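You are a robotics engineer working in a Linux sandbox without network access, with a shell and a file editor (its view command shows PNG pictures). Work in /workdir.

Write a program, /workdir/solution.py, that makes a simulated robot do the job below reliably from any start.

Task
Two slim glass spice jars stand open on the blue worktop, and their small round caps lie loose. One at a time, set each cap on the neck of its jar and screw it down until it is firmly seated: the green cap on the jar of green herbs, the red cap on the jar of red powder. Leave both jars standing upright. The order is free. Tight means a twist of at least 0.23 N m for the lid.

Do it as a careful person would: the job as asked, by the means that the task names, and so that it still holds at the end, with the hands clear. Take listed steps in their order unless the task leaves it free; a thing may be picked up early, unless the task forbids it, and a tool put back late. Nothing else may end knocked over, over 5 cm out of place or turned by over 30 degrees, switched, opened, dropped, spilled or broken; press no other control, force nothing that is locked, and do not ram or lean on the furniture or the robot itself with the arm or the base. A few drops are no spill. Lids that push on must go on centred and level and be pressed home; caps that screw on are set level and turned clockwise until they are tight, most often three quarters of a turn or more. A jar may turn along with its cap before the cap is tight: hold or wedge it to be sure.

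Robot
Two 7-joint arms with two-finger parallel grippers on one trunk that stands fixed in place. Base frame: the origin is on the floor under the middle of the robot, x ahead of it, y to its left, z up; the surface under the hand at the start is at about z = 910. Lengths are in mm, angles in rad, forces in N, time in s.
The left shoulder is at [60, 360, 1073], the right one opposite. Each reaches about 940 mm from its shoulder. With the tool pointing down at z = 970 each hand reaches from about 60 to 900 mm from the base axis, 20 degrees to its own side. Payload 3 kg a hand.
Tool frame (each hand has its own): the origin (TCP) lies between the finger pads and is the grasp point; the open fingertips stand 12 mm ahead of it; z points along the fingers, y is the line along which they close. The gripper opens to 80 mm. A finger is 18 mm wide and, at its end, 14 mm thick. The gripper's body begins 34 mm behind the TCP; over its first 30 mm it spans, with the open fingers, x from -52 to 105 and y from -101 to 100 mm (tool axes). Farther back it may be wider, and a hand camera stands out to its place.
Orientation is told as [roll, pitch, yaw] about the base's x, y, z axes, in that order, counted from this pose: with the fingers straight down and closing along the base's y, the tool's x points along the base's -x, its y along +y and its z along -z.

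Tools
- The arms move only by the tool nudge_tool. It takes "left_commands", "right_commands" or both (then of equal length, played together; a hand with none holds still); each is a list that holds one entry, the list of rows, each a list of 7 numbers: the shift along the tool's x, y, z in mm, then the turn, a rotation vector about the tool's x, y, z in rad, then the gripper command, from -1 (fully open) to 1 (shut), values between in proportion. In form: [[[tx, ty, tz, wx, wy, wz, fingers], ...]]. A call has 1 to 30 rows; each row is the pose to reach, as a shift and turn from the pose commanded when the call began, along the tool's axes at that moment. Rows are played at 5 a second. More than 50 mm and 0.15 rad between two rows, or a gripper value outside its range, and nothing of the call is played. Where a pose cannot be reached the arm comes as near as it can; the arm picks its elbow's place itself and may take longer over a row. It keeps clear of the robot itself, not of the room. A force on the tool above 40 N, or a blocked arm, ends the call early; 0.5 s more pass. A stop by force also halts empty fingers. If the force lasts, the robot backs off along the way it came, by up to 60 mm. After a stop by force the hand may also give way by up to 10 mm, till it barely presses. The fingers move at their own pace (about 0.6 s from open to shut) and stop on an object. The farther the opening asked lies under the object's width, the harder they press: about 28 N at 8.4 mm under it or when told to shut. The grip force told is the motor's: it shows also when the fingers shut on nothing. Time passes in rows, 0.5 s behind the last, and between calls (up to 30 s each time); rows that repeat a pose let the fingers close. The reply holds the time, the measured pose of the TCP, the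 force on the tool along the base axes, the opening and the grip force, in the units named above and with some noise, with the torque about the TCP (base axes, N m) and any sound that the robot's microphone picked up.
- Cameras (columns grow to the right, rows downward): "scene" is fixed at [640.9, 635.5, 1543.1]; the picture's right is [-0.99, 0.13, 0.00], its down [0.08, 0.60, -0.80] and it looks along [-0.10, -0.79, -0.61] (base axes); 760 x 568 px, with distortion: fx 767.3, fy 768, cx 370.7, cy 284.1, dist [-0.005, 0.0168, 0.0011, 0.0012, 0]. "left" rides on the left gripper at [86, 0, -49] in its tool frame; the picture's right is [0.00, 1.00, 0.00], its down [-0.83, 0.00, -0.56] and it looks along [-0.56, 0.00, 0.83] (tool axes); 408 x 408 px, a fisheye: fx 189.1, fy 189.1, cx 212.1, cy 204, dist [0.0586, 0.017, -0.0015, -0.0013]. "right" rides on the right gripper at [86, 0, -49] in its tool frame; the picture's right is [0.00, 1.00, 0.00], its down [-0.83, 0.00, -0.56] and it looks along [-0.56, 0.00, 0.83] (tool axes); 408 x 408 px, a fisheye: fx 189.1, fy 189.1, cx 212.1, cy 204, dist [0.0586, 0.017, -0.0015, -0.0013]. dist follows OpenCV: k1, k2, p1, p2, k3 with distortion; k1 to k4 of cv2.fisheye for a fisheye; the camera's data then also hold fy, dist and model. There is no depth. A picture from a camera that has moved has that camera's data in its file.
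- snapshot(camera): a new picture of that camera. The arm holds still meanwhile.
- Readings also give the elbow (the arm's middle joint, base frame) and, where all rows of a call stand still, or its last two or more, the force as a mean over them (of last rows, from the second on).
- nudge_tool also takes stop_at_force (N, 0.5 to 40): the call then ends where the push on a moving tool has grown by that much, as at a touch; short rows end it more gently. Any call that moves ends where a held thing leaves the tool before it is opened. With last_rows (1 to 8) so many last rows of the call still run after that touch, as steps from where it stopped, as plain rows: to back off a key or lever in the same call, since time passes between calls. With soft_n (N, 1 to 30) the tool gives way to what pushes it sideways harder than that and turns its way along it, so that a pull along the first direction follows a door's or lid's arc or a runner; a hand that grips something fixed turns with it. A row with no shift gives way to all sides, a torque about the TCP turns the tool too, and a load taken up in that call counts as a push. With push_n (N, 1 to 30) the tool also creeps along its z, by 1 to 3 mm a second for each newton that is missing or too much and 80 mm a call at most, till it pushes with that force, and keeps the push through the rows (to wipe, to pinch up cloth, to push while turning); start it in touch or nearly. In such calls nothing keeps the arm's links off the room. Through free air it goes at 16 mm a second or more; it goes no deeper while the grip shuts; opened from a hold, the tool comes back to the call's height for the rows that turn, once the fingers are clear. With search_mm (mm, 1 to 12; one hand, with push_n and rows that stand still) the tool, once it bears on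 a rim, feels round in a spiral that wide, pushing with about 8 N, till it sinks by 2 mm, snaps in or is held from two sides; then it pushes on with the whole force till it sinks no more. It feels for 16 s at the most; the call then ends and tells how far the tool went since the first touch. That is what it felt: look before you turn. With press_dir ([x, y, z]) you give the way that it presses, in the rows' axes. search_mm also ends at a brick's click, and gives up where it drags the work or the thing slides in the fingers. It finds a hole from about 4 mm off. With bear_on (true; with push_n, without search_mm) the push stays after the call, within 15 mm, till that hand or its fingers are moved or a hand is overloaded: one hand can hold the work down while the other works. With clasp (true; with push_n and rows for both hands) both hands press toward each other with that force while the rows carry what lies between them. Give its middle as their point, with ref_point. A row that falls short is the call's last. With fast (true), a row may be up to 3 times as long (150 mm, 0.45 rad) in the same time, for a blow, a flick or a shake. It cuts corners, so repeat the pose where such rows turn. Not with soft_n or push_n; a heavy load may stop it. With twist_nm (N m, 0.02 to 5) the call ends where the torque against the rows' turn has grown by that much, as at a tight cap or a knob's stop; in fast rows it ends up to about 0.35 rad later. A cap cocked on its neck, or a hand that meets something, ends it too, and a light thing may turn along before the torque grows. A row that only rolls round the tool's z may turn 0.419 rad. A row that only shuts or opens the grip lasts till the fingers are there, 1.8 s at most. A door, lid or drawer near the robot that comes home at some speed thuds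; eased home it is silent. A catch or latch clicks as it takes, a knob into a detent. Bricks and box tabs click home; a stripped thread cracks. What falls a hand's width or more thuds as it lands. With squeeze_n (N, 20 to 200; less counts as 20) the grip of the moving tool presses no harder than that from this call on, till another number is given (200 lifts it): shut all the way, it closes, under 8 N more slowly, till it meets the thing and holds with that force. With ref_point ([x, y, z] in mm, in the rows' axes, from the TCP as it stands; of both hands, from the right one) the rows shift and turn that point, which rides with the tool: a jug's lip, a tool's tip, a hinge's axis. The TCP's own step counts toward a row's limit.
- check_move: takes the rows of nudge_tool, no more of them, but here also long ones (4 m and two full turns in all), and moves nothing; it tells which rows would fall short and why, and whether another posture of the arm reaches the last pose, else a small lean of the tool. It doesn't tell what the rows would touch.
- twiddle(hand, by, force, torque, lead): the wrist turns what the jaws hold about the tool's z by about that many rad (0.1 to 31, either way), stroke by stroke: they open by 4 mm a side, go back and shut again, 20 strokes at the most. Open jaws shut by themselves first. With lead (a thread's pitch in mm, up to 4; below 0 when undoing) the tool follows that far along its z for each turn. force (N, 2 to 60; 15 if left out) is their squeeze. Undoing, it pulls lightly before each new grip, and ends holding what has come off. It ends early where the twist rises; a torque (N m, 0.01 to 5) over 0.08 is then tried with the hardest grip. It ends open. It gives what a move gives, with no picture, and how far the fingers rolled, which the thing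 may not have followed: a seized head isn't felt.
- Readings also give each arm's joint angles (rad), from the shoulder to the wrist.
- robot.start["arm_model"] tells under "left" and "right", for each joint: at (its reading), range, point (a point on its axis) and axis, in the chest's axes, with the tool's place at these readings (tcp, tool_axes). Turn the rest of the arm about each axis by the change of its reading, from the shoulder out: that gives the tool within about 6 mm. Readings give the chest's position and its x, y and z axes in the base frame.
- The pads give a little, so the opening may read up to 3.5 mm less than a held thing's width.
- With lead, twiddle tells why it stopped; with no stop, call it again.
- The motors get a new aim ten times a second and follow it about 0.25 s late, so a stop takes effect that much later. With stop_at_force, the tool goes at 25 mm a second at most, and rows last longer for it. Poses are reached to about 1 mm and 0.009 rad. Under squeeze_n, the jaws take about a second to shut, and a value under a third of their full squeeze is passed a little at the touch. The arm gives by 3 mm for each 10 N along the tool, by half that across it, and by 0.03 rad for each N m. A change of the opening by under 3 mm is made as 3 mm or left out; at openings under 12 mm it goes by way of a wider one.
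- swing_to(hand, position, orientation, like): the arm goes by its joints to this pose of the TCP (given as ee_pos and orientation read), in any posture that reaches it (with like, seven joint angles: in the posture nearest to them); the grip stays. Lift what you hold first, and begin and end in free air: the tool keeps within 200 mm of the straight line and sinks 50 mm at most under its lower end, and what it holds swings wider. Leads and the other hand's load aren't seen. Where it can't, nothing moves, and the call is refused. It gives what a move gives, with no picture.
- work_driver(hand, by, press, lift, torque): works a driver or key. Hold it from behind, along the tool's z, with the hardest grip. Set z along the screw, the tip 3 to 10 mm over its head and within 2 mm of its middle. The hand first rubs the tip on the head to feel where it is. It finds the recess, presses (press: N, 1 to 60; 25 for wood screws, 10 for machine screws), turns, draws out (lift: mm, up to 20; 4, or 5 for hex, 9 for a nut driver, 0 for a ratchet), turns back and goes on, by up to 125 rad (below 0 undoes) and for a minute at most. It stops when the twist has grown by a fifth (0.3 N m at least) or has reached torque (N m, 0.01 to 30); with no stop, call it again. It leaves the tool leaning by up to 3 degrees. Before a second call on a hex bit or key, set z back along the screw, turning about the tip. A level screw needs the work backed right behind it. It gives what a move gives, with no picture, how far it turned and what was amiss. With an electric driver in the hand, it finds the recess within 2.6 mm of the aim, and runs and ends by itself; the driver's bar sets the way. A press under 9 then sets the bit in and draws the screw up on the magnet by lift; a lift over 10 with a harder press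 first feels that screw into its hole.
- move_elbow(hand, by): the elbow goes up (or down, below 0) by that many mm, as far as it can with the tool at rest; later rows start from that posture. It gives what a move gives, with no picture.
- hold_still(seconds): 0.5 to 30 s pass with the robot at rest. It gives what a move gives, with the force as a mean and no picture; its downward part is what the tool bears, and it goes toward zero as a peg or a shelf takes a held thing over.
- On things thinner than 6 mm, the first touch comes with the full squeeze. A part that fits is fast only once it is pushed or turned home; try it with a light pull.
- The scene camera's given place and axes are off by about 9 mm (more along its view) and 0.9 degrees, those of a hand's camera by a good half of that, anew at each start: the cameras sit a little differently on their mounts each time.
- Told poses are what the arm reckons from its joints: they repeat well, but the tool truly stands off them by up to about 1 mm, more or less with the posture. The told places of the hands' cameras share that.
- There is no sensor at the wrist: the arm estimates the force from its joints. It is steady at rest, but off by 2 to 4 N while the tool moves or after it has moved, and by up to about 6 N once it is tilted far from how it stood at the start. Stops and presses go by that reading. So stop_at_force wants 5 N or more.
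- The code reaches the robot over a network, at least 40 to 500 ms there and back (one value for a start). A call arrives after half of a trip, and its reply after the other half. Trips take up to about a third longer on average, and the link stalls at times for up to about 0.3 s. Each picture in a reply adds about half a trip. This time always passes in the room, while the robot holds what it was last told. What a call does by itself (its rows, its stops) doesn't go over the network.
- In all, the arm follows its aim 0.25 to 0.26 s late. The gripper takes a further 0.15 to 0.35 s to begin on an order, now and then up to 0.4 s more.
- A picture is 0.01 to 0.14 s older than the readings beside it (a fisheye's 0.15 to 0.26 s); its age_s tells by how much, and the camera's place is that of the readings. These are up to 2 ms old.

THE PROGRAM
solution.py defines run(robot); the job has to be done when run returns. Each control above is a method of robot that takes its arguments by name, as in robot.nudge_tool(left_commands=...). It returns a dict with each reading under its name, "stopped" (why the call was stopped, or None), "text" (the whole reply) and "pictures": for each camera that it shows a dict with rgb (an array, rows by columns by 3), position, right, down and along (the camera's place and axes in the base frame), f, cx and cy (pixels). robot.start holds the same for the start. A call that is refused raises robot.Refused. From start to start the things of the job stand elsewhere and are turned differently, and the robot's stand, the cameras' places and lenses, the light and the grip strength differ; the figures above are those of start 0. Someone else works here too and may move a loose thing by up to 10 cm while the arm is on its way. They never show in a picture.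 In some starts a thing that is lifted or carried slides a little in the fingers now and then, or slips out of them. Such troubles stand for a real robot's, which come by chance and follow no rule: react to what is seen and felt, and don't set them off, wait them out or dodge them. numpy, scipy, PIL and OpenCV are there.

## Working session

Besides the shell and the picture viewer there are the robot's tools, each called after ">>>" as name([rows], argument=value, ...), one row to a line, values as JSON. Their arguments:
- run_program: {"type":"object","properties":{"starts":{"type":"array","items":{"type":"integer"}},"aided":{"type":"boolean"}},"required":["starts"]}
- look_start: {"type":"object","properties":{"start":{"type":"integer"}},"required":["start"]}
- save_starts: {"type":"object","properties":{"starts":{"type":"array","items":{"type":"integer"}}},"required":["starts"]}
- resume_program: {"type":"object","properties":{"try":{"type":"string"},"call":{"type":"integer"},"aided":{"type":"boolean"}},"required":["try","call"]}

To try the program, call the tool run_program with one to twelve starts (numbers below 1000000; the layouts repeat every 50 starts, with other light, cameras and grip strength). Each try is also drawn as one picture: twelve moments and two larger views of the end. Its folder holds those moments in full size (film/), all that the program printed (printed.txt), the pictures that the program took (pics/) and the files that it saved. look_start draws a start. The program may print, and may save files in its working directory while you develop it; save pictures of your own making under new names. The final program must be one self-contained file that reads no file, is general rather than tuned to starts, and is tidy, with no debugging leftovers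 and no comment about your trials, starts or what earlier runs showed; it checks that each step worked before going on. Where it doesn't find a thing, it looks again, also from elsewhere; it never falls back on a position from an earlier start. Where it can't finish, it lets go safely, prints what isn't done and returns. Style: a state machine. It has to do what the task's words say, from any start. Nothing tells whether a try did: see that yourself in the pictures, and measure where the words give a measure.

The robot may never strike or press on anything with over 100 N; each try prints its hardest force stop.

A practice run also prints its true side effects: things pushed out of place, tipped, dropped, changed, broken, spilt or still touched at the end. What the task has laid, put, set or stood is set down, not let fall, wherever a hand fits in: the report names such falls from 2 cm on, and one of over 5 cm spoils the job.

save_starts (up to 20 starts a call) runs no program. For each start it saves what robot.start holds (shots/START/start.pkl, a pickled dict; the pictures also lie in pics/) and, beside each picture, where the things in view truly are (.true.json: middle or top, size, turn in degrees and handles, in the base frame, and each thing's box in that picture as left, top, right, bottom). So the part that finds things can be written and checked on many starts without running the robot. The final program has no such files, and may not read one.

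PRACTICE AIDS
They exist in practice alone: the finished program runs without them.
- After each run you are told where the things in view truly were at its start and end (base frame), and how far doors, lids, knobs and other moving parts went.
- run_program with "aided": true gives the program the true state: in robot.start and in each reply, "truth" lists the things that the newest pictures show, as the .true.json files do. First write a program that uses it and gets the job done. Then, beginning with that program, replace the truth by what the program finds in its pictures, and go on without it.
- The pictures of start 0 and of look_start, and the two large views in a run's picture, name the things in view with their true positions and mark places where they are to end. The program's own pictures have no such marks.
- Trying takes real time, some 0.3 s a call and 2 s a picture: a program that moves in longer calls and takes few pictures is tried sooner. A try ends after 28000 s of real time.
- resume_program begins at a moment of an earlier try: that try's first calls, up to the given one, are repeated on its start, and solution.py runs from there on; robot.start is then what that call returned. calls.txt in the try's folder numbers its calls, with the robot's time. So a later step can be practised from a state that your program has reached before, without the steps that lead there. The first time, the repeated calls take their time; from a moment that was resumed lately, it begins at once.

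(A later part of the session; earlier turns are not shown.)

```bash
cd /workdir && ls && ls dev src && wc -l src/* && cat dev/mk.sh
```

```text
dev
pics
runs
shots
solution.py
src
start0
dev:
al.py
bad.pkl
c2.py
c3.py
caps.pkl
col.py
cr.py
cr2.py
data.py
ds
ds.py
dsl.py
e1.py
e10.py
e2.py
e3.py
e4.py
e5.py
e6.py
e7.py
e8.py
e9.py
ed.py
exp_head.py
fe.py
ff.py
geo.py
harness.py
holds.py
k1.py
k2.py
kin.py
lg.py
lib0.py
list.py
m_left0.png
m_right0.png
m_scene0.png
m_scene1.png
mk.sh
mont.py
mounts.py
p1.py
pres.py
prof.py
q1.py
q10.py
q2.py
q3.py
q4.py
q5.py
q6.py
q7.py
q8.py
q9.py
show.py
show2.py
sm.py
sol.py
src_v1
src_v2
src_v3
src_v4
t_edge.py
t_fault.py
t_flip.py
taps.py
u1.py
u10.py
u11.py
u12.py
u13.py
u14.py
u2.py
u3.py
u4.py
u5.py
u6.py
u7.py
u8.py
u9.py
v1.py
v2.py
z.png
z2.png

src:
a_head.py
b_vision.py
c_plan.py
d_arms.py
e_job.py
   62 src/a_head.py
  361 src/b_vision.py
  389 src/c_plan.py
  126 src/d_arms.py
  390 src/e_job.py
 1328 total
cd /workdir; cat src/a_head.py src/b_vision.py src/c_plan.py src/d_arms.py src/e_job.py > dev/sol.py
if [ "$1" = final ]; then cp dev/sol.py solution.py; else cat dev/sol.py dev/harness.py > solution.py; fi
python -c "import ast;ast.parse(open('/workdir/solution.py').read())"; wc -l solution.py
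```

```bash
cd /workdir && cat src/a_head.py src/b_vision.py
```

```text
"""Screws the green and the red cap onto their spice jars.

The hand cameras find the jars and caps and are calibrated on them as they go.
A jar or cap that stands badly is first shifted. One hand sets the cap on the
neck; then one hand holds the jar while the other turns the cap till tight.
Lengths are in mm, angles in rad, forces in N, torques in N m.
"""
import copy
from collections import namedtuple
from functools import reduce
from itertools import islice, permutations

import cv2
import numpy as np
from scipy.optimize import least_squares
from scipy.spatial.transform import Rotation

UP = np.array([0.0, 0.0, 1.0])
TABLE = 910.0
COLOURS = ("green", "red")
Thing = namedtuple("Thing", "kind colour")
JARS = [Thing("jar", colour) for colour in COLOURS]
RADIUS = {"jar": 21.5, "cap": 19.5}
HEIGHT = {"jar": 107.0, "cap": 18.0}
RIM = TABLE + 100.0


def heading(angle):
    """The level unit vector, or vectors, at this azimuth."""
    return np.stack([np.cos(angle), np.sin(angle), np.zeros_like(angle)], -1)


def azimuth(v):
    return np.arctan2(v[..., 1], v[..., 0])


def point(xy, z):
    """The point, or points, at height z over xy."""
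    xy = np.asarray(xy, float)[..., :2]
    return np.concatenate([xy, np.full(xy.shape[:-1] + (1,), z)], -1)


def length(v):
    return np.linalg.norm(v, axis=-1)


def unit(v):
    return v / np.maximum(length(v), 1e-9)[..., None]


def ramp(value, low, high):
    return np.clip((value - low) / (high - low), 0.0, 1.0)


def circle(axis):
    """Unit vectors all round an axis."""
    return turned(np.arange(16)[:, None] * np.pi / 8 * axis) @ unit(np.cross(axis, [1.0, 2.0, 3.0]))


def turned(vector):
    return Rotation.from_rotvec(vector).as_matrix()


# --------------------------------------------------------------------- seeing

GRID_STEP = 5.0
GRID_X = np.arange(250.0, 1101.0, GRID_STEP)
GRID_Y = np.arange(-750.0, 501.0, GRID_STEP)
GRID = np.stack(np.meshgrid(GRID_X, GRID_Y, indexing="ij"), -1)
# What shows of a thing against the worktop: side radius, end radius, lowest and highest z.
BODY = {"jar": (21.8, 20.0, TABLE + 5.0, TABLE + 60.0), "cap": (19.4, 19.2, TABLE + 0.5, TABLE + 17.5)}
FILL = TABLE + 62.0
WORKTOP_HUES = np.array([-0.25, 0.33])  # ln(red / green) and ln(blue / green); the white balance is set by them
PATCH = np.stack(np.meshgrid(*[np.arange(-44.0, 45.0)] * 2), -1)
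MOVED = 40.0    # a thing found this far from where it was left has been moved by someone else, and has a new home
LEAST_SCORE = {"jar": 0.35, "cap": 0.55}

# A thing's place as one picture shows it, with the spreads across and along the line of sight.
Fit = namedtuple("Fit", "place across along clean")
Sighting = namedtuple("Sighting", "mount tcp axes ray z place across along")


class Mount:
    """Where a hand camera sits on its hand: as told, plus a correction."""

    def __init__(self, picture, axes):
        self.told_place = np.array([86.0, 0.0, -48.6])
        self.told_axes = axes.T @ np.column_stack([picture[k] for k in ("right", "down", "along")])
        self.error = np.zeros(6)

    def camera(self, tcp, axes, error=None):
        error = self.error if error is None else error
        return (tcp + axes @ (self.told_place + error[:3]),
                axes @ turned(error[3:]) @ self.told_axes)


class View:
    """A hand camera's picture, sorted into colours, with the pose of the hand."""

    def __init__(self, picture, mount, tcp, axes, opening):
        self.mount, self.tcp, self.axes = mount, tcp, axes
        self.focal = np.array([picture["f"], picture["fy"]])
        self.middle = np.array([picture["cx"], picture["cy"]])
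        self.dist = picture["dist"]
        self.rgb = np.asarray(picture["rgb"], np.float32)
        red, green, blue = np.log(cv2.GaussianBlur(self.rgb, (0, 0), 0.7) + 3.0).transpose(2, 0, 1)
        self.open = self._unhidden(opening)
        hues = np.stack([red - green, blue - green], -1)
        bluish = hues[(blue - red > 0.2) & (blue - green > 0.08) & (self.open > 0)]
        cast = np.median(bluish, 0) - WORKTOP_HUES if len(bluish) > 3000 else 0.0
        warm, cold = (hues - np.clip(cast, -0.15, 0.15)).astype(np.float32).transpose(2, 0, 1)
        reddish = ramp(warm, 0.30, 0.48)
        greenish = ramp(-warm - cold, 0.14, 0.30) * ramp(-cold, 0.03, 0.15)
        vivid = ramp(-warm, 0.25, 0.42)
        self.tint = {Thing("jar", "red"): reddish,
                     Thing("cap", "red"): ramp(warm, 0.35, 0.70),
                     Thing("jar", "green"): greenish,
                     Thing("cap", "green"): greenish * vivid}
        self.blue = ramp(cold - warm, 0.25, 0.45) * ramp(cold, 0.05, 0.18)

    @property
    def origin(self):
        return self.mount.camera(self.tcp, self.axes)[0]

    def pixels(self, points):
        origin, axes = self.mount.camera(self.tcp, self.axes)
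        local = (points - origin) @ axes
        off = np.maximum(length(local[..., :2]), 1e-9)
        angle = np.minimum(np.arctan2(off, local[..., 2]), 1.5)
        bent = angle * (1 + sum(k * angle ** (2 * i + 2) for i, k in enumerate(self.dist)))
        return self.middle + self.focal * local[..., :2] * (bent / off)[..., None]

    def sample(self, points, *images):
        """The values of the images where these points of the room show."""
        uv = self.pixels(points).astype(np.float32)
        table = uv.reshape(uv.shape[0], -1, 2)
        return [cv2.remap(image, table, None, cv2.INTER_LINEAR).reshape(uv.shape[:-1] + image.shape[2:])
                for image in images]

    def _unhidden(self, opening):
        """1 where the picture shows the room, 0 on the hand and outside the lens."""
        mask = np.zeros(self.rgb.shape[:2], np.uint8)
        cv2.circle(mask, tuple(int(v) for v in self.middle), int(1.2 * self.focal[0]), 1, -1)

        def corners(tool_points):
            return self.pixels(self.tcp + np.array(tool_points) @ self.axes.T).astype(np.int32)

        edge = corners([[22.0, y, -33.0] for y in np.linspace(-130, 130, 27)])
        below = [[edge[-1, 0], 2 * mask.shape[0]], [edge[0, 0], 2 * mask.shape[0]]]
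        cv2.fillPoly(mask, [np.vstack([edge, below]).astype(np.int32)], 0)
        for side in (-1, 1):
            finger = [[x, side * (opening / 2 + y), z] for x in (-14, 14)
                      for y, z in ((-3, 15), (17, 15), (-3, -8), (33, -34), (6, -34))]
            cv2.fillConvexPoly(mask, cv2.convexHull(corners(finger)), 0)
        mask = cv2.erode(mask, np.ones((5, 5), np.uint8), borderValue=0)
        return mask.astype(np.float32)

    def likeness(self, thing, places):
        """How much it looks as if the thing stood at each place, and how well that is seen."""
        away = unit(point(places - self.origin[:2], 0.0))
        side = np.cross(UP, away)

        def mean(z, offsets, *images):
            points = np.stack([point(places, z) + a * away + s * side for a, s in offsets], -2)
            return [v.mean(-1) for v in self.sample(points, *images)]

        tint = self.tint[thing]
        z = FILL if thing.kind == "jar" else TABLE + 14.0
        core, seen = mean(z, [(0, 0), (9, 0), (-9, 0), (0, 10), (0, -10)], tint, self.open)
        flanks = [mean(z, [(-8, s), (8, s)], tint)[0] for s in (-32, 32)]
        if thing.kind == "jar":
            body = np.mean([mean(TABLE + h, [(0, -7), (0, 7)], self.blue)[0] for h in (6, 22, 38)], 0)
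            against = np.maximum.reduce(flanks + [body - 0.25])
        else:
            behind = mean(z + 14.0, [(30, -8), (30, 8)], tint)[0]
            before = mean(TABLE, [(-34, -8), (-34, 8)], tint)[0]
            against = np.maximum.reduce(flanks + [behind, before])
        return core * (1 - against), ramp(seen, 0.7, 1.0)

    def crown(self, colour, place):
        """How much of the cap's colour, and how much bare worktop, shows at the top of the jar at this place."""
        away = point(place - self.origin[:2], 0.0)
        slant = length(away) / (self.origin[2] - RIM)
        fan = heading(azimuth(away) + np.array([-0.7, 0.0, 0.7]))
        end_and_side = np.stack([point(place, RIM + 2.0) + 8.0 * fan, point(place, RIM - 1.0) - 19.0 * fan])
        tint, blue, seen = self.sample(end_and_side, self.tint[Thing("cap", colour)], self.blue, self.open)
        # Seen from too steep above, the jar's contents show in those places.
        weight = seen.min(1) * (slant > np.array([0.6, 1.2]))
        weight *= min(1.0, 250.0 / length(point(place, RIM) - self.origin)) ** 2
        return np.max(weight * tint.mean(1)), weight[0] * blue[0].mean()

    def cover(self, cap, place, axis):
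        """Where near a place a cap with this axis best covers its colour, and the area that it then covers."""
        middle = point(place, TABLE + 19.5 - 10.5 * axis[2])
        plane = circle(unit(middle - self.origin))[[0, 4]]
        tint, seen = self.sample(middle + PATCH @ plane, self.tint[cap], self.open)
        rims = np.vstack([19.0 * circle(axis) + end * axis for end in (-8.5, 8.5)]) @ plane.T
        shape = np.zeros((49, 49), np.float32)
        cv2.fillConvexPoly(shape, cv2.convexHull(np.rint(rims + 24.0).astype(np.int32)), 1.0)
        _, area, _, corner = cv2.minMaxLoc(cv2.matchTemplate((2 * tint - 1) * seen, shape, cv2.TM_CCORR))
        ray = middle + (np.array(corner) - 20.0) @ plane - self.origin
        return np.append((self.origin + ray * (middle[2] - self.origin[2]) / ray[2])[:2], area)

    def hollow(self, colour, end, axis):
        """Whether this end of a cap is the open one, which shows much darker than its rim."""
        rings = np.array([10.0, 13.0, 16.5, 17.5, 18.5, 19.5])[:, None, None] * circle(axis)
        light = self.sample(end + rings, self.rgb)[0][..., ("red", "green").index(colour)] + 3.0
        return np.median(light[:2].mean(0) / light[2:].max(0)) < 0.62

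    def bare(self, thing, place):
        """Whether the worktop shows where the thing should stand."""
        centre = point(place, TABLE + min(HEIGHT[thing.kind] / 2, 30.0))
        blue, seen = self.sample((centre + 7.0 * heading(np.arange(6.0)))[None], self.blue, self.open)
        near = length(centre - self.origin) < 450.0
        steep = length(place - self.origin[:2]) < 0.4 * (self.origin[2] - TABLE) and thing.kind == "jar"
        return near and not steep and seen.min() > 0.9 and blue.mean() > 0.85

    def outline(self, kind, centre):
        """Points on the outline of an upright jar or cap, with their outward normals."""
        radius, end_radius, low, high = BODY[kind]
        low, high = low + centre[2], high + centre[2]
        to_camera = self.origin - centre
        facing = azimuth(to_camera)
        half = np.arccos(min(1.0, radius / max(length(to_camera[:2]), 1e-6)))
        angles = np.linspace(-np.pi, np.pi, 36, endpoint=False)
        near, far = angles[np.abs(angles) < half], angles[np.abs(angles) >= half]
        arcs = [(near if self.origin[2] > low else far, low, -1.0)]
        if kind == "cap":
            arcs.append((far if self.origin[2] > high else near, high, 1.0))
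        points, tangents, outward = [], [], []
        for arc, z, sign in arcs:
            radial = heading(facing + arc)
            points.append(point(centre, z) + end_radius * radial)
            tangents.append(np.cross(UP, radial))
            outward.append(radial + sign * UP)
        if half > 0.3:
            for radial in heading(facing + np.array([-half, half])):
                heights = np.arange(low + 3.0, high - 2.0, 4.0)[:, None]
                points.append(point(centre, 0.0) + radius * radial + heights * UP)
                tangents.append(np.tile(UP, (len(heights), 1)))
                outward.append(np.tile(radial, (len(heights), 1)))
        points = np.vstack(points)
        normals = unit(np.cross(np.vstack(tangents), points - self.origin))
        return points, normals * np.sign(np.sum(normals * np.vstack(outward), -1))[:, None]

    def edges(self, thing, points, normals, reach):
        """How far out along each normal the thing's edge lies, and its worth: less where no worktop is behind a jar."""
        pixel = length(points - self.origin)[:, None] / self.focal[0]
        gap = 6
        count = int(np.ceil(2 * reach / pixel.mean())) + gap
        steps = 0.5 * pixel * np.arange(-count, count + 1)
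        probes = points[:, None] + steps[..., None] * normals[:, None]
        rgb, tint, blue, seen = self.sample(probes, self.rgb, self.tint[thing], self.blue, self.open)
        own = tint if thing.kind == "cap" else np.maximum(1 - blue, tint)
        inner, at, outer = slice(None, -2 * gap), slice(gap, -gap), slice(2 * gap, None)
        clear = np.maximum(own[:, inner] - own[:, outer], 0)
        vague = (clear.max(1) < 0.5) & (thing.kind == "jar")
        contrast = ramp(length(np.log((rgb[:, inner] + 3.0) / (rgb[:, outer] + 3.0))), 0.2, 0.6)
        clear = np.where(vague[:, None], contrast * own[:, inner], clear) * seen[:, inner] * seen[:, outer]
        change = unit(rgb[:, inner] - rgb[:, outer])
        slope = np.sum((rgb[:, gap - 2:-gap - 2] - rgb[:, gap + 2:-gap + 2]) * change, -1)
        strength = np.maximum(slope, 0) * clear
        rows = np.arange(len(points))
        best = strength.argmax(1)
        around = np.abs(np.arange(strength.shape[1]) - best[:, None]) <= 3
        weight = around * np.maximum(slope - 0.4 * slope[rows, best][:, None], 0) + 1e-9 * around
        return np.sum(weight * steps[:, at], 1) / weight.sum(1), (clear[rows, best] > 0.5) * np.where(vague, 0.35, 1.0)

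    def fit(self, thing, place, reach, lift=0.0):
        """The Fit of the thing's outline near a place, or None if it doesn't show there."""
        centre = point(place, lift)
        for search in (reach, reach / 2 + 1.5, 2.5):
            points, normals = self.outline(thing.kind, centre)
            if len(points) < 12:
                return None
            offset, worth = self.edges(thing, points, normals, search + 1.0)
            pixel = max(length(points - self.origin).mean() / self.focal[0], 0.8)
            terms = np.column_stack([normals[:, :2], np.ones(len(points))])
            weight, scale = worth, search
            for _ in range(8):
                normal = terms.T @ (weight[:, None] * terms) + np.diag([0.01, 0.01, 1.0])
                shift = np.linalg.solve(normal, terms.T @ (weight * offset))
                scale = max(0.6 * scale, 0.7 * pixel)
                weight = worth / (1 + ((offset - terms @ shift) / scale) ** 2) ** 2
            centre[:2] += shift[:2]
        away = unit(centre[:2] - self.origin[:2])
        matched = worth * (np.abs(offset - normals[:, :2] @ shift[:2]) < pixel + 1.5 * (worth == 1.0))
        foot = normals[:, :2] @ away <= np.quantile(normals[:, :2] @ away, 0.3)
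        if min(np.mean(matched == 1.0), matched[foot].mean()) < 0.25 or length(centre[:2] - place) > 1.5 * reach:
            return None
        spread = np.linalg.inv(normal)[:2, :2] * (pixel * (1.2 if thing.kind == "cap" else 2.5)) ** 2
        across = away[::-1] * [-1, 1]
        return Fit(centre[:2], np.sqrt(across @ spread @ across + 0.25), np.sqrt(away @ spread @ away + 1.0),
                   weight.mean() > 0.35 and abs(shift[2]) < 1.0 + pixel)


class Scene:
    """Where the jars and loose caps stand and first stood, which jars have their caps on, and where the worktop is."""

    def __init__(self, mounts):
        self.mounts = list(mounts)
        self.places = []
        self.index = {}
        self.sightings = []
        self.homes = {}
        self.capped = set()
        self.on_edge = {}
        self.blue = np.zeros(GRID.shape[:2], np.float32)

    def __getitem__(self, thing):
        return self.places[self.index[thing]]

    def put(self, thing, place):
        """Notes a new place of a thing; older sightings still serve the calibration."""
        self.index[thing] = len(self.places)
        self.places.append(np.array(place[:2], float))

    def remove(self, thing):
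        """Notes that a thing has been taken off the worktop, and returns its former place."""
        return self.places[self.index.pop(thing)]

    def search(self, views, thing):
        """The free place on the worktop where the views agree best on the thing, and how well they do."""
        looks = [view.likeness(thing, GRID) for view in views]
        weights = [seen * np.minimum(1.0, 350.0 / length(point(GRID, TABLE) - view.origin)) ** 2
                   for view, (_, seen) in zip(views, looks)]
        score = sum(w * like for w, (like, _) in zip(weights, looks)) / (sum(weights) + 0.5)
        score *= ramp(cv2.blur(self.blue, (19, 19)), 0.15, 0.35)
        for known in self.index:
            score[length(GRID - self[known]) < 36.0] = 0.0
        score = cv2.GaussianBlur(score.astype(np.float32), (0, 0), 0.8)
        best = np.unravel_index(score.argmax(), score.shape)
        return GRID[best], float(score[best])

    def check_lie(self, views, cap):
        """Notes where a loose cap is and, if it stands on its edge, its axis."""
        axes = np.vstack([UP, heading(np.radians(np.arange(0.0, 180.0, 7.5)))])
        views = sorted(views, key=lambda view: length(point(self[cap], TABLE) - view.origin))[:4]
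        covers = np.array([[view.cover(cap, self[cap], axis) for view in views] for axis in axes])
        best = np.argmax(covers[..., 2].sum(1) * (1.0 + 0.05 * axes[:, 2]))
        self.put(cap, np.average(covers[best, :, :2], 0, np.maximum(covers[best, :, 2], 1.0) ** 2))
        self.on_edge.pop(cap, None)
        if best:
            self.on_edge[cap] = axes[best]

    def sight(self, view, thing, reach):
        """Adds a sighting if the thing's outline shows near its place."""
        found = view.fit(thing, self[thing], reach)
        if found is None or not found.clean:
            return False
        z = np.mean(BODY[thing.kind][2:])
        origin, axes = view.mount.camera(view.tcp, view.axes)
        ray = axes.T @ (point(found.place, z) - origin)
        self.sightings.append(
            Sighting(view.mount, view.tcp, view.axes, ray, z, self.index[thing], found.across, found.along))
        return True

    def adjust(self):
        """Fits the cameras' mounts and the things' places to all sightings."""
        if not self.sightings:
            return
        doubt = np.tile([4.0, 3.2, 5.5, 0.007, 0.007, 0.007], len(self.mounts))
        guess = np.ravel(self.places)
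        mount, tcp, axes, ray, z, place, across, along = zip(*self.sightings)
        which = np.array([self.mounts.index(m) for m in mount])
        tcp, axes, ray, z, place = (np.array(v) for v in (tcp, axes, ray, z, place))

        def misfit(x):
            errors = (x[:len(doubt)] * doubt).reshape(-1, 6)
            own = [m.camera(np.zeros(3), np.eye(3), e) for m, e in zip(self.mounts, errors)]
            origin = tcp + np.einsum("nij,nj->ni", axes, np.array([o for o, _ in own])[which])
            way = np.einsum("nij,njk,nk->ni", axes, np.array([a for _, a in own])[which], ray)
            hit = origin + way * ((z - origin[:, 2]) / way[:, 2])[:, None]
            miss = hit[:, :2] - x[len(doubt):].reshape(-1, 2)[place]
            away = unit(way[:, :2])
            off = np.concatenate([(miss[:, 1] * away[:, 0] - miss[:, 0] * away[:, 1]) / across,
                                  np.sum(miss * away, 1) / along])
            return np.concatenate([off / (1 + (off / 2) ** 2) ** 0.25, x[:len(doubt)],
                                   (x[len(doubt):] - guess) / 20.0])

        start = np.concatenate([np.concatenate([m.error for m in self.mounts]) / doubt, guess])
        x = least_squares(misfit, start, method="lm", xtol=1e-5, ftol=1e-5).x
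        for m, error in zip(self.mounts, (x[:len(doubt)] * doubt).reshape(-1, 6)):
            m.error = error
        self.places = list(x[len(doubt):].reshape(-1, 2))

    def measure(self, views, things):
        """Refines the things' places, and the calibration, from these views."""
        known = len(self.sightings)
        for reach in (9.0, 4.0):
            del self.sightings[known:]
            seen = {thing for view in views for thing in things if self.sight(view, thing, reach)}
            self.adjust()
        return seen

    def shows_cap(self, views, colour):
        """Whether the views show the cap on top of its jar."""
        cap, worktop = np.sum([view.crown(colour, self[Thing("jar", colour)]) for view in views], 0)
        return cap > worktop + 0.15

    def find(self, views, tight):
        """Charts the worktop and finds everything anew, but for the tight caps; returns what isn't found."""
        for view in views:
            blue, seen = view.sample(point(GRID, TABLE), view.blue, view.open)
            self.blue = np.maximum(self.blue, cv2.blur(blue * seen, (3, 3)))
        before = {thing: self[thing] for thing in self.index}
        self.index, self.on_edge = {}, {}
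        for thing in [Thing("cap", colour) for colour in COLOURS if colour not in tight] + JARS:
            place, score = self.search(views, thing)
            if score > LEAST_SCORE[thing.kind]:
                self.put(thing, place)
                if thing.kind == "cap":
                    self.check_lie(views, thing)
        found = self.measure(views, [thing for thing in self.index if thing not in self.on_edge]) | set(self.on_edge)
        self.index = {thing: number for thing, number in self.index.items() if thing in found}
        for thing in found:
            if thing not in self.homes or length(self[thing] - before.get(thing, self[thing])) > MOVED:
                self.homes[thing] = self[thing]
        not_loose = [colour for colour in COLOURS if Thing("cap", colour) not in found]
        self.capped = {colour for colour in not_loose
                       if colour in tight or Thing("jar", colour) in found and self.shows_cap(views, colour)}
        return ([jar for jar in JARS if jar not in found]
                + [Thing("cap", colour) for colour in not_loose if colour not in self.capped])
```

```bash
cd /workdir && cat src/c_plan.py
```

```text
# ------------------------------------------------------------------- planning

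HANDS = ("left", "right")
INWARD = {"left": -1.0, "right": 1.0}   # the sense of the turn from straight ahead towards the other arm
SHOULDER = {"left": np.array([60.0, 360.0, 1073.0]), "right": np.array([60.0, -360.0, 1073.0])}
PAD = 3.5                       # from the TCP to the middle of the pads
SPAN = 60.0                     # opening with which the fingers go round a cap or a neck
TURN_LEAN = np.radians(25.0)    # keeps the turning hand clear of the holder's camera
HOLD_LEAN = np.radians(-83.0)
# Ways to take a thing from above, by the part that is gripped: lean and height of the pads.
GRIPS = {"cap": ((0.0, TABLE + 10.0), (0.2, TABLE + 13.0), (0.44, TABLE + 14.0)),
         "neck": ((0.0, RIM - 8.0), (0.44, RIM - 8.0), (0.61, RIM - 8.0)),
         "body": ((0.0, RIM - 27.0), (0.2, RIM - 25.5), (0.44, RIM - 24.5))}
EDGE_Z = TABLE + 20.0           # height of the pads on a cap that stands on its edge
TIP = 0.44                      # such a cap is taken with this lean and set down with the opposite one
TURN_Z = RIM + 3.0
HOLD_Z = TABLE + 56.0
HOLD_ANGLES = np.radians([45.0, 60.0, 75.0, 90.0, 105.0, 120.0])    # inward from straight ahead
HOLD_BACK = 1.0                 # the holder's pads stand this far short of the jar's axis
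STAND_OFF = 55.0
CARRY_Z = RIM + 30.0
TRAVEL_Z = RIM + 80.0
AT_HOME = 42.0                  # a jar this near to where it was found needn't be put back
FAILURE = 110.0                 # what a pose costs for each failure at one like it
STROKE = 1.5
STROKE_START = np.radians(45.0)
FACINGS = np.radians(np.arange(0.0, 360.0, 15.0))
SPOTS = np.stack(np.meshgrid(np.arange(440.0, 800.0, 30.0), np.arange(-440.0, 290.0, 30.0)), -1).reshape(-1, 2)

# A pose of a hand: the middle of its pads, the azimuth of its camera's side, its lean to that side.
Pose = namedtuple("Pose", "pads facing lean")
Shift = namedtuple("Shift", "thing hand grip path")
Tipping = namedtuple("Tipping", "cap hand grip")
Capping = namedtuple("Capping", "colour hand grip holder bearing")
PARK = {"left": Pose(np.array([330.0, 430.0, 1200.0]), np.pi, 0.0),
        "right": Pose(np.array([330.0, -430.0, 1200.0]), np.pi, 0.0)}
MEETING = Pose(np.array([560.0, 0.0, RIM + 160.0]), np.pi, 0.0)

# The hand as balls (x, y, z, radius in the tool frame): body, box, camera, its line of sight, and wrist.
HAND_BALLS = np.array(
    [[0, y, z, r] for y in range(-84, 85, 28) for z, r in ((-56, 24), (-88, 28))]
    + [[-40, 0, -57, 18], [-40, 0, -70, 18], [94, 0, -66, 22], [58, 0, -82, 11], [60, 0, -10, 12],
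       [0, 0, -135, 50], [0, -75, -135, 32], [0, 75, -135, 32], [0, 0, -180, 55], [0, 0, -225, 55]], float)


def other(hand):
    return HANDS[1 - HANDS.index(hand)]


def tool_axes(facing, lean):
    """The tool's x, y and z as columns."""
    facing, lean = np.broadcast_arrays(np.asarray(facing, float), np.asarray(lean, float))
    out, cos, sin = heading(facing), np.cos(lean)[..., None], np.sin(lean)[..., None]
    return np.stack([out * cos - UP * sin, np.cross(out, UP), -out * sin - UP * cos], -1)


def wrist(hand, pose):
    """The middle of the wrist of a hand that comes from above, and its sixth joint's axis."""
    z = tool_axes(pose.facing, pose.lean)[..., 2]
    out = pose.pads - SHOULDER[hand]
    out = unit(out - z * np.sum(out * z, -1)[..., None])
    return pose.pads - (207.0 + PAD) * z - 88.0 * out, np.cross(z, out)


def neutral(hand, pose):
    """The facing that the hand has there with its last joint in the middle of its range."""
    return azimuth(pose.pads - SHOULDER[hand]) + np.pi + 0.785 * INWARD[hand]


def wound(hand, pose):
    """The pose's facing, by whole turns brought to where the last joint has room; and that room."""
    middle = neutral(hand, pose)
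    off = (pose.facing - middle + np.pi) % (2 * np.pi) - np.pi
    return middle + off, 2.865 - np.abs(off)


def in_reach(hand, pose, spare=0.0):
    distance = length(wrist(hand, pose)[0] - SHOULDER[hand])
    return (distance > 310.0 + spare) & (distance < 706.0 - spare) & (wound(hand, pose)[1] > 0.4)


def balls(pose, opening, hand=None):
    """Middles and radii of balls that cover a hand; with its name, also its wrist."""
    fingers = [[0, side * (opening / 2 + y), z, r] for side in (-1, 1) for y, z, r in ((7, 3, 12), (15, -20, 15))]
    shape = np.vstack([fingers, HAND_BALLS])
    axes = tool_axes(pose.facing, pose.lean)
    middles = pose.pads[..., None, :] + np.einsum("...ij,nj->...ni", axes, shape[:, :3] - [0, 0, PAD])
    if hand is None:
        return middles, shape[:, 3]
    centre, axis = wrist(hand, pose)
    joint = centre[..., None, :] + axis[..., None, :] * np.array([[-45.0], [0.0], [45.0]])
    return np.concatenate([middles, joint], -2), np.append(shape[:, 3], [55.0] * 3)


def between(first, second, shares):
    """Poses part of the way from one to another; the shares make a new first axis."""
    def mix(a, b, extra):
        share = np.reshape(shares, (-1,) + (1,) * (np.ndim(first.facing + second.facing) + extra))
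        return a + share * (b - a)
    return Pose(mix(first.pads, second.pads, 1), mix(first.facing, second.facing, 0), mix(first.lean, second.lean, 0))


def at(pose, place, z=None):
    """The pose moved over another place, and to another height if one is given."""
    return pose._replace(pads=point(place, pose.pads[2] if z is None else z))


def part_of(thing, capped):
    """What a thing is gripped by from above."""
    return "cap" if thing.kind == "cap" else "body" if thing.colour in capped else "neck"


def holding(place, bearing, back=0.0, z=HOLD_Z):
    """The holder's pose at a jar, pointing along the bearing."""
    return Pose(point(place, z) - (HOLD_BACK + back) * heading(bearing), bearing, HOLD_LEAN)


def meeting(hand, back=0.0):
    """The hand's pose where the two hands pass a cap, pointing at each other."""
    bearing = (INWARD[hand] * np.pi / 2) % (2 * np.pi)
    return Pose(MEETING.pads - (1.0 + back) * heading(bearing), bearing, -np.pi / 2)


class Planner:
    """Chooses the next thing to do from where everything stands."""

    def __init__(self, scene, failed):
        self.places = {thing: scene[thing] for thing in scene.index}
        self.homes, self.capped, self.on_edge = scene.homes, scene.capped, scene.on_edge
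        self.failed, self.known_grips = failed, {}
        square = np.ones((7, 7), np.uint8)
        blue = cv2.morphologyEx((scene.blue > 0.6).astype(np.uint8), cv2.MORPH_OPEN, square)
        labels = cv2.connectedComponents(blue, connectivity=4)[1]
        top = labels == np.bincount(labels[blue > 0], minlength=2).argmax()
        for thing, place in [*self.places.items(), *self.homes.items()]:
            top |= length(GRID - place) < RADIUS[thing.kind] + 20.0
        top = cv2.morphologyEx(top.astype(np.uint8), cv2.MORPH_CLOSE, square)
        behind_edge = np.maximum.accumulate(cv2.erode(top, np.ones((11, 11), np.uint8)), 0)
        clutter = cv2.morphologyEx(behind_edge & (1 - top), cv2.MORPH_OPEN, square)
        self.to_edge, self.to_clutter = (GRID_STEP * cv2.distanceTransform(free, cv2.DIST_L2, 5).clip(0, 200)
                                         for free in (top, 1 - clutter))
        self.spots = SPOTS[self.read(self.to_edge, SPOTS) > 60.0]

    @staticmethod
    def read(chart, points):
        cell = np.rint((points[..., :2] - GRID[0, 0]) / GRID_STEP).astype(int)
        return chart[cell[..., 0].clip(0, len(GRID_X) - 1), cell[..., 1].clip(0, len(GRID_Y) - 1)]

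    def others(self, *things):
        return {thing: place for thing, place in self.places.items() if thing not in things}

    def room(self, shape, places):
        """The least distance of a hand's balls from these things and from unknown ones."""
        middles, radii = shape
        bodies = [(self.read(self.to_clutter, middles), TABLE + 170.0)]
        bodies += [(length(middles[..., :2] - place) - RADIUS[thing.kind], TABLE + HEIGHT[thing.kind])
                   for thing, place in places.items()]
        return np.min([np.hypot(np.maximum(beside, 0), np.maximum(middles[..., 2] - top, 0)) - radii
                       for beside, top in bodies], (0, -1))

    @staticmethod
    def elbow_room(spots, places):
        """How far a thing at each spot would stand from the nearest of these things."""
        return np.min([length(spots[..., :2] - place) - 43.0 for place in places.values()], 0)

    def dislike(self, hand, pose):
        """A cost for poses like those at which a hand has failed before; twice rules a grip out."""
        cost = np.zeros(np.shape(pose.facing))
        for name, bad in self.failed:
            if name == hand:
                alike = np.cos(pose.facing - bad.facing) > 0.9
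                cost = cost + FAILURE * (alike & (length((pose.pads - bad.pads)[..., :2]) < 70.0))
        return cost

    def around_home(self, jar, radius):
        """Places on the worktop at this distance from where a jar was found, the nearest to the jar first."""
        ring = self.homes[jar] + radius * heading(FACINGS[::2] if radius else FACINGS[:1])[:, :2]
        ring = ring[self.read(self.to_edge, ring) >= min(self.read(self.to_edge, self.homes[jar]) - 10.0, 50.0)]
        return ring[np.argsort(length(ring - self.places[jar]))]

    def holds(self, colour, holder, spots, spare):
        """(cost, spot, bearing) for each way in which this hand holds a jar at a spot and the other turns its cap."""
        angle = np.tile(HOLD_ANGLES, len(spots))
        spots, bearing = np.repeat(spots, len(HOLD_ANGLES), 0), (INWARD[holder] * angle) % (2 * np.pi)
        places, turner = self.others(Thing("jar", colour), Thing("cap", colour)), other(holder)
        fine, room = True, self.elbow_room(spots, places)
        for back in (0.0, STAND_OFF):
            pose = holding(spots, bearing, back)
            arm = pose.pads - 210.0 * tool_axes(bearing, HOLD_LEAN)[..., 2] - SHOULDER[holder]
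            bend = np.degrees(angle - INWARD[holder] * azimuth(arm))
            fine &= (length(arm) > 350.0 + spare) & (length(arm) < 700.0 - spare)
            fine &= (bend > 30.0 + spare / 3) & (bend < 115.0 - spare / 3)
            room = np.minimum(room, self.room(balls(pose, 80.0), places))
        for turn in (STROKE, STROKE / 2, 0.0):
            pose = Pose(point(spots, TURN_Z - 3.0), bearing + STROKE_START - turn, TURN_LEAN)
            fine &= in_reach(turner, pose._replace(pads=point(spots, TRAVEL_Z)), spare)
            room = np.minimum(room, self.room(balls(pose, SPAN, turner), places))
        cost = (self.dislike(holder, holding(spots, bearing)) + self.dislike(turner, pose)
                + 40.0 * np.abs(angle - 1.45) - np.minimum(room, 50.0)
                - 0.5 * np.minimum(self.read(self.to_edge, spots), 150.0))
        keep = fine & (room > 14.0 + spare)
        return list(zip(cost[keep], spots[keep], bearing[keep]))

    def grips(self, thing, place, ways, facings=FACINGS):
        """(cost, hand, pose) for each of these ways to take a thing at a place from above, cheapest first."""
        found = []
        for hand in HANDS:
            for lean, z in ways:
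                pose = Pose(point(place, z), facings, lean)
                facing, slack = wound(hand, pose)
                room = self.room(balls(pose, SPAN, hand), self.others(thing))
                fine = in_reach(hand, pose) & in_reach(hand, at(pose, place, TRAVEL_Z - 30.0)) & (room > 8.0)
                fine &= self.dislike(hand, pose) <= FAILURE
                stretch = np.maximum(length(wrist(hand, pose)[0] - SHOULDER[hand]) - 640.0, 0.0)
                tips = balls(pose, SPAN)[0][:, [0, 2]]
                off_top = np.maximum(15.0 - self.read(self.to_edge, tips).min(1), 0.0) * (thing.kind == "cap")
                cost = (self.dislike(hand, pose) + 20.0 * lean + 0.4 * stretch + 2.0 * off_top
                        - np.minimum(room, 40.0) - 5.0 * np.minimum(slack, 1.5))
                found += [(c, hand, pose._replace(facing=f)) for c, f in zip(cost[fine], facing[fine])]
        return sorted(found, key=lambda grip: grip[0])

    def can_end(self, hand, pose, places, spare=0.0):
        """Whether a hand that keeps its facing can come down to this pose among these things."""
        return (in_reach(hand, at(pose, pose.pads, TRAVEL_Z), spare) and abs(wound(hand, pose)[0] - pose.facing) < 0.1
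                and self.room(balls(pose, SPAN, hand), places) > 12.0 + spare and self.dislike(hand, pose) <= FAILURE)

    def pick(self, colour, place, spot, spare):
        """A hand, and its upright grip, to take the cap from a place to its jar at a spot; or None."""
        cap, jar = Thing("cap", colour), Thing("jar", colour)
        key = (cap, *place)
        if key not in self.known_grips:
            apart = copy.copy(self)
            apart.places = self.others(jar)
            self.known_grips[key] = apart.grips(cap, place, GRIPS["cap"][:1])
        upright = Pose(point(spot, TRAVEL_Z), FACINGS, 0.0)
        able = [hand for hand in HANDS if in_reach(hand, upright, spare).any()]
        for _, hand, grip in self.known_grips[key]:
            if (hand in able and in_reach(hand, at(grip, place, TRAVEL_Z), spare)
                    and self.room(balls(grip, SPAN, hand), {jar: spot}) > 10.0 + spare
                    and self.can_end(hand, at(grip, spot, RIM), self.others(cap, jar), spare)):
                return hand, grip
        return None

    def free_place(self, hand, cap):
        """An upright pose in which this hand can set a cap down in the open, or None."""
        cost = length(self.spots - MEETING.pads[:2]) - 4.0 * np.minimum(self.elbow_room(self.spots, self.places), 100.0)
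        grips = (grip for spot in self.spots[np.argsort(cost)]
                 for _, able, grip in self.grips(cap, spot, GRIPS["cap"][:1]) if able == hand)
        return next(grips, None)

    def tipping(self, cap):
        """A way to lay down a cap that stands on its edge, to whichever side, or None."""
        facings = azimuth(self.on_edge[cap]) + np.array([0.0, np.pi])
        ways = [(hand, grip._replace(pads=None, lean=0.0))
                for _, hand, grip in self.grips(cap, self.places[cap], [(-TIP, EDGE_Z), (TIP, EDGE_Z)], facings)]
        return next((Tipping(cap, hand, at(grip, self.places[cap], EDGE_Z))
                     for hand, grip in ways if ways.count((hand, grip)) == 2), None)

    def shift(self, thing, goal):
        """A way to carry a thing just above the worktop to the goal, or None."""
        start, places = self.places[thing], self.others(thing)
        if self.elbow_room(goal, places) < 20.0:
            return None
        corners = np.vstack([(start + goal) / 2, self.spots])
        shares = np.linspace(0.0, 1.0, 12)[:, None]
        paths = np.concatenate([start + shares * (corners[:, None] - start),
                                corners[:, None] + shares * (goal - corners[:, None])], 1)
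        clear = self.elbow_room(paths, places).min(1) > min(18.0, self.elbow_room(start, places) - 1.0)
        lengths = length(corners - start) + length(corners - goal)
        order = [i for i in np.argsort(np.round(lengths), kind="stable") if clear[i]]
        order = order[:2] + order[2:42:5]
        if thing not in self.known_grips:
            self.known_grips[thing] = self.grips(thing, start, GRIPS[part_of(thing, self.capped)])
        for _, hand, grip in self.known_grips[thing] if order else []:
            if self.can_end(hand, at(grip, goal), places):
                pose = at(grip, paths[order])
                fine = (in_reach(hand, pose) & (self.room(balls(pose, SPAN, hand), places) > 8.0)).all(1)
                if fine.any():
                    best = order[fine.argmax()]
                    return Shift(thing, hand, grip, [corners[best], goal] if best else [goal])
        return None

    def after(self, step):
        """A planner for the time after this step."""
        later = copy.copy(self)
        later.known_grips = {}
        if isinstance(step, Shift):
            later.places = {**self.places, step.thing: step.path[-1]}
        else:
            later.places, later.capped = self.others(Thing("cap", step.colour)), self.capped | {step.colour}
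        return later

    def shifts(self, moves):
        """Shifts that take each thing to its goal, in whichever order works, or None."""
        if not moves:
            return []
        for i, (thing, goal) in enumerate(moves):
            first = self.shift(thing, goal)
            rest = first and self.after(first).shifts(moves[:i] + moves[i + 1:])
            if rest is not None:
                return [first] + rest
        return None

    def effort(self, jar, spot):
        """The cost of taking a jar to a spot, and later back home."""
        there, back = length(spot - self.places[jar]), length(spot - self.homes[jar])
        return (there > 0.0) * (140.0 + 0.4 * there) + (back > AT_HOME) * (100.0 + 0.4 * back)

    def plans(self, colour):
        """Yields (cost, steps) that get this cap onto its jar, cheapest first, one for each spot."""
        jar, cap = Thing("jar", colour), Thing("cap", colour)
        spots = np.vstack([self.spots, self.around_home(jar, 35.0)])
        spots = spots[length(spots - self.places[jar]) > 15.0]
        holds = [(cost + self.effort(jar, spot), spot, (holder, bearing))
                 for holder in HANDS for where, spare in ((self.places[jar][None], 0.0), (spots, 8.0))
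                 for cost, spot, bearing in self.holds(colour, holder, where, spare)]
        choices = []
        for cost, spot, hold in holds:
            choices.append((cost, spot, hold, self.places.get(cap)))
            for place in spot + 130.0 * heading(FACINGS[::4])[:, :2] if cap in self.places else []:
                if self.read(self.to_edge, place) > 50.0 and self.elbow_room(place, self.others(jar, cap)) > 40.0:
                    choices.append((cost + 100.0 + 0.1 * length(place - self.places[cap]), spot, hold, place))
        used, misses = set(), 0
        for cost, spot, hold, place in sorted(choices, key=lambda choice: choice[0]):
            if tuple(spot) in used or misses > 40:
                continue
            moves = [(thing, goal) for thing, goal in ((jar, spot), (cap, place))
                     if goal is not None and (self.places[thing] != goal).any()]
            pick = (None, None) if place is None else self.pick(colour, place, spot, 6.0 if moves else 0.0)
            if pick is None:
                continue
            steps = self.shifts(moves)
            misses += steps is None
            if steps is not None:
                used.add(tuple(spot))
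                yield cost, steps + [Capping(colour, *pick, *hold)]

    def spread(self):
        """A Shift that takes a thing away from the others and from the middle, or None."""
        spots, choices = self.spots, []
        for thing, place in self.others(*self.on_edge).items():
            crowd = {**self.others(thing), None: np.array([560.0, -60.0])}
            gain = np.minimum(self.elbow_room(spots, crowd), 220.0) - self.elbow_room(place, crowd)
            worth = gain + 100.0 * (part_of(thing, self.capped) == "neck") - 0.1 * length(spots - place)
            choices += [(w, thing, spot) for w, spot in zip(worth[gain > 30.0], spots[gain > 30.0])]
        ways = (self.shift(thing, spot) for _, thing, spot in sorted(choices, key=lambda choice: -choice[0]))
        return next(filter(None, ways), None)

    def next_step(self, colours):
        """The first step of the cheapest way to cap the jars of these colours, or None."""
        for step in filter(None, map(self.tipping, self.on_edge)):
            return step
        colours = [colour for colour in colours if Thing("cap", colour) not in self.on_edge]
        best, first = np.inf, None
        for colour in colours:
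            for cost, steps in islice(self.plans(colour), 14):
                if cost - 125.0 * (len(colours) - 1) > best:
                    break
                later = reduce(Planner.after, steps, self)
                cost += sum(next(later.plans(rest), (900.0,))[0] for rest in colours if rest != colour)
                if cost < best:
                    best, first = cost, steps[0]
        return first or self.spread()

    def stray(self, jar):
        return length(self.places[jar] - self.homes[jar])

    def returns(self, jar):
        """Yields Shifts that take a jar back to where it was found, or nearer to it; the nearest first."""
        for radius in (0.0, 20.0, 35.0, 60.0, 100.0, 150.0):
            if self.stray(jar) > max(AT_HOME, radius + 15.0):
                yield from filter(None, (self.shift(jar, goal) for goal in self.around_home(jar, radius)))

    def way_back(self):
        """The first Shift of the best way to put both jars back, or None."""
        best, first = np.inf, None
        for jar, second in permutations(JARS):
            for step in islice(self.returns(jar), 20):
                end = self.after(step)
                end = reduce(Planner.after, islice(end.returns(second), 1), end)
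                strays = np.array([end.stray(jar), end.stray(second)])
                cost = np.sum(strays + 100.0 * (strays > AT_HOME))
                if cost < best:
                    best, first = cost, step
                if strays.max() < AT_HOME:
                    break
        return first
```

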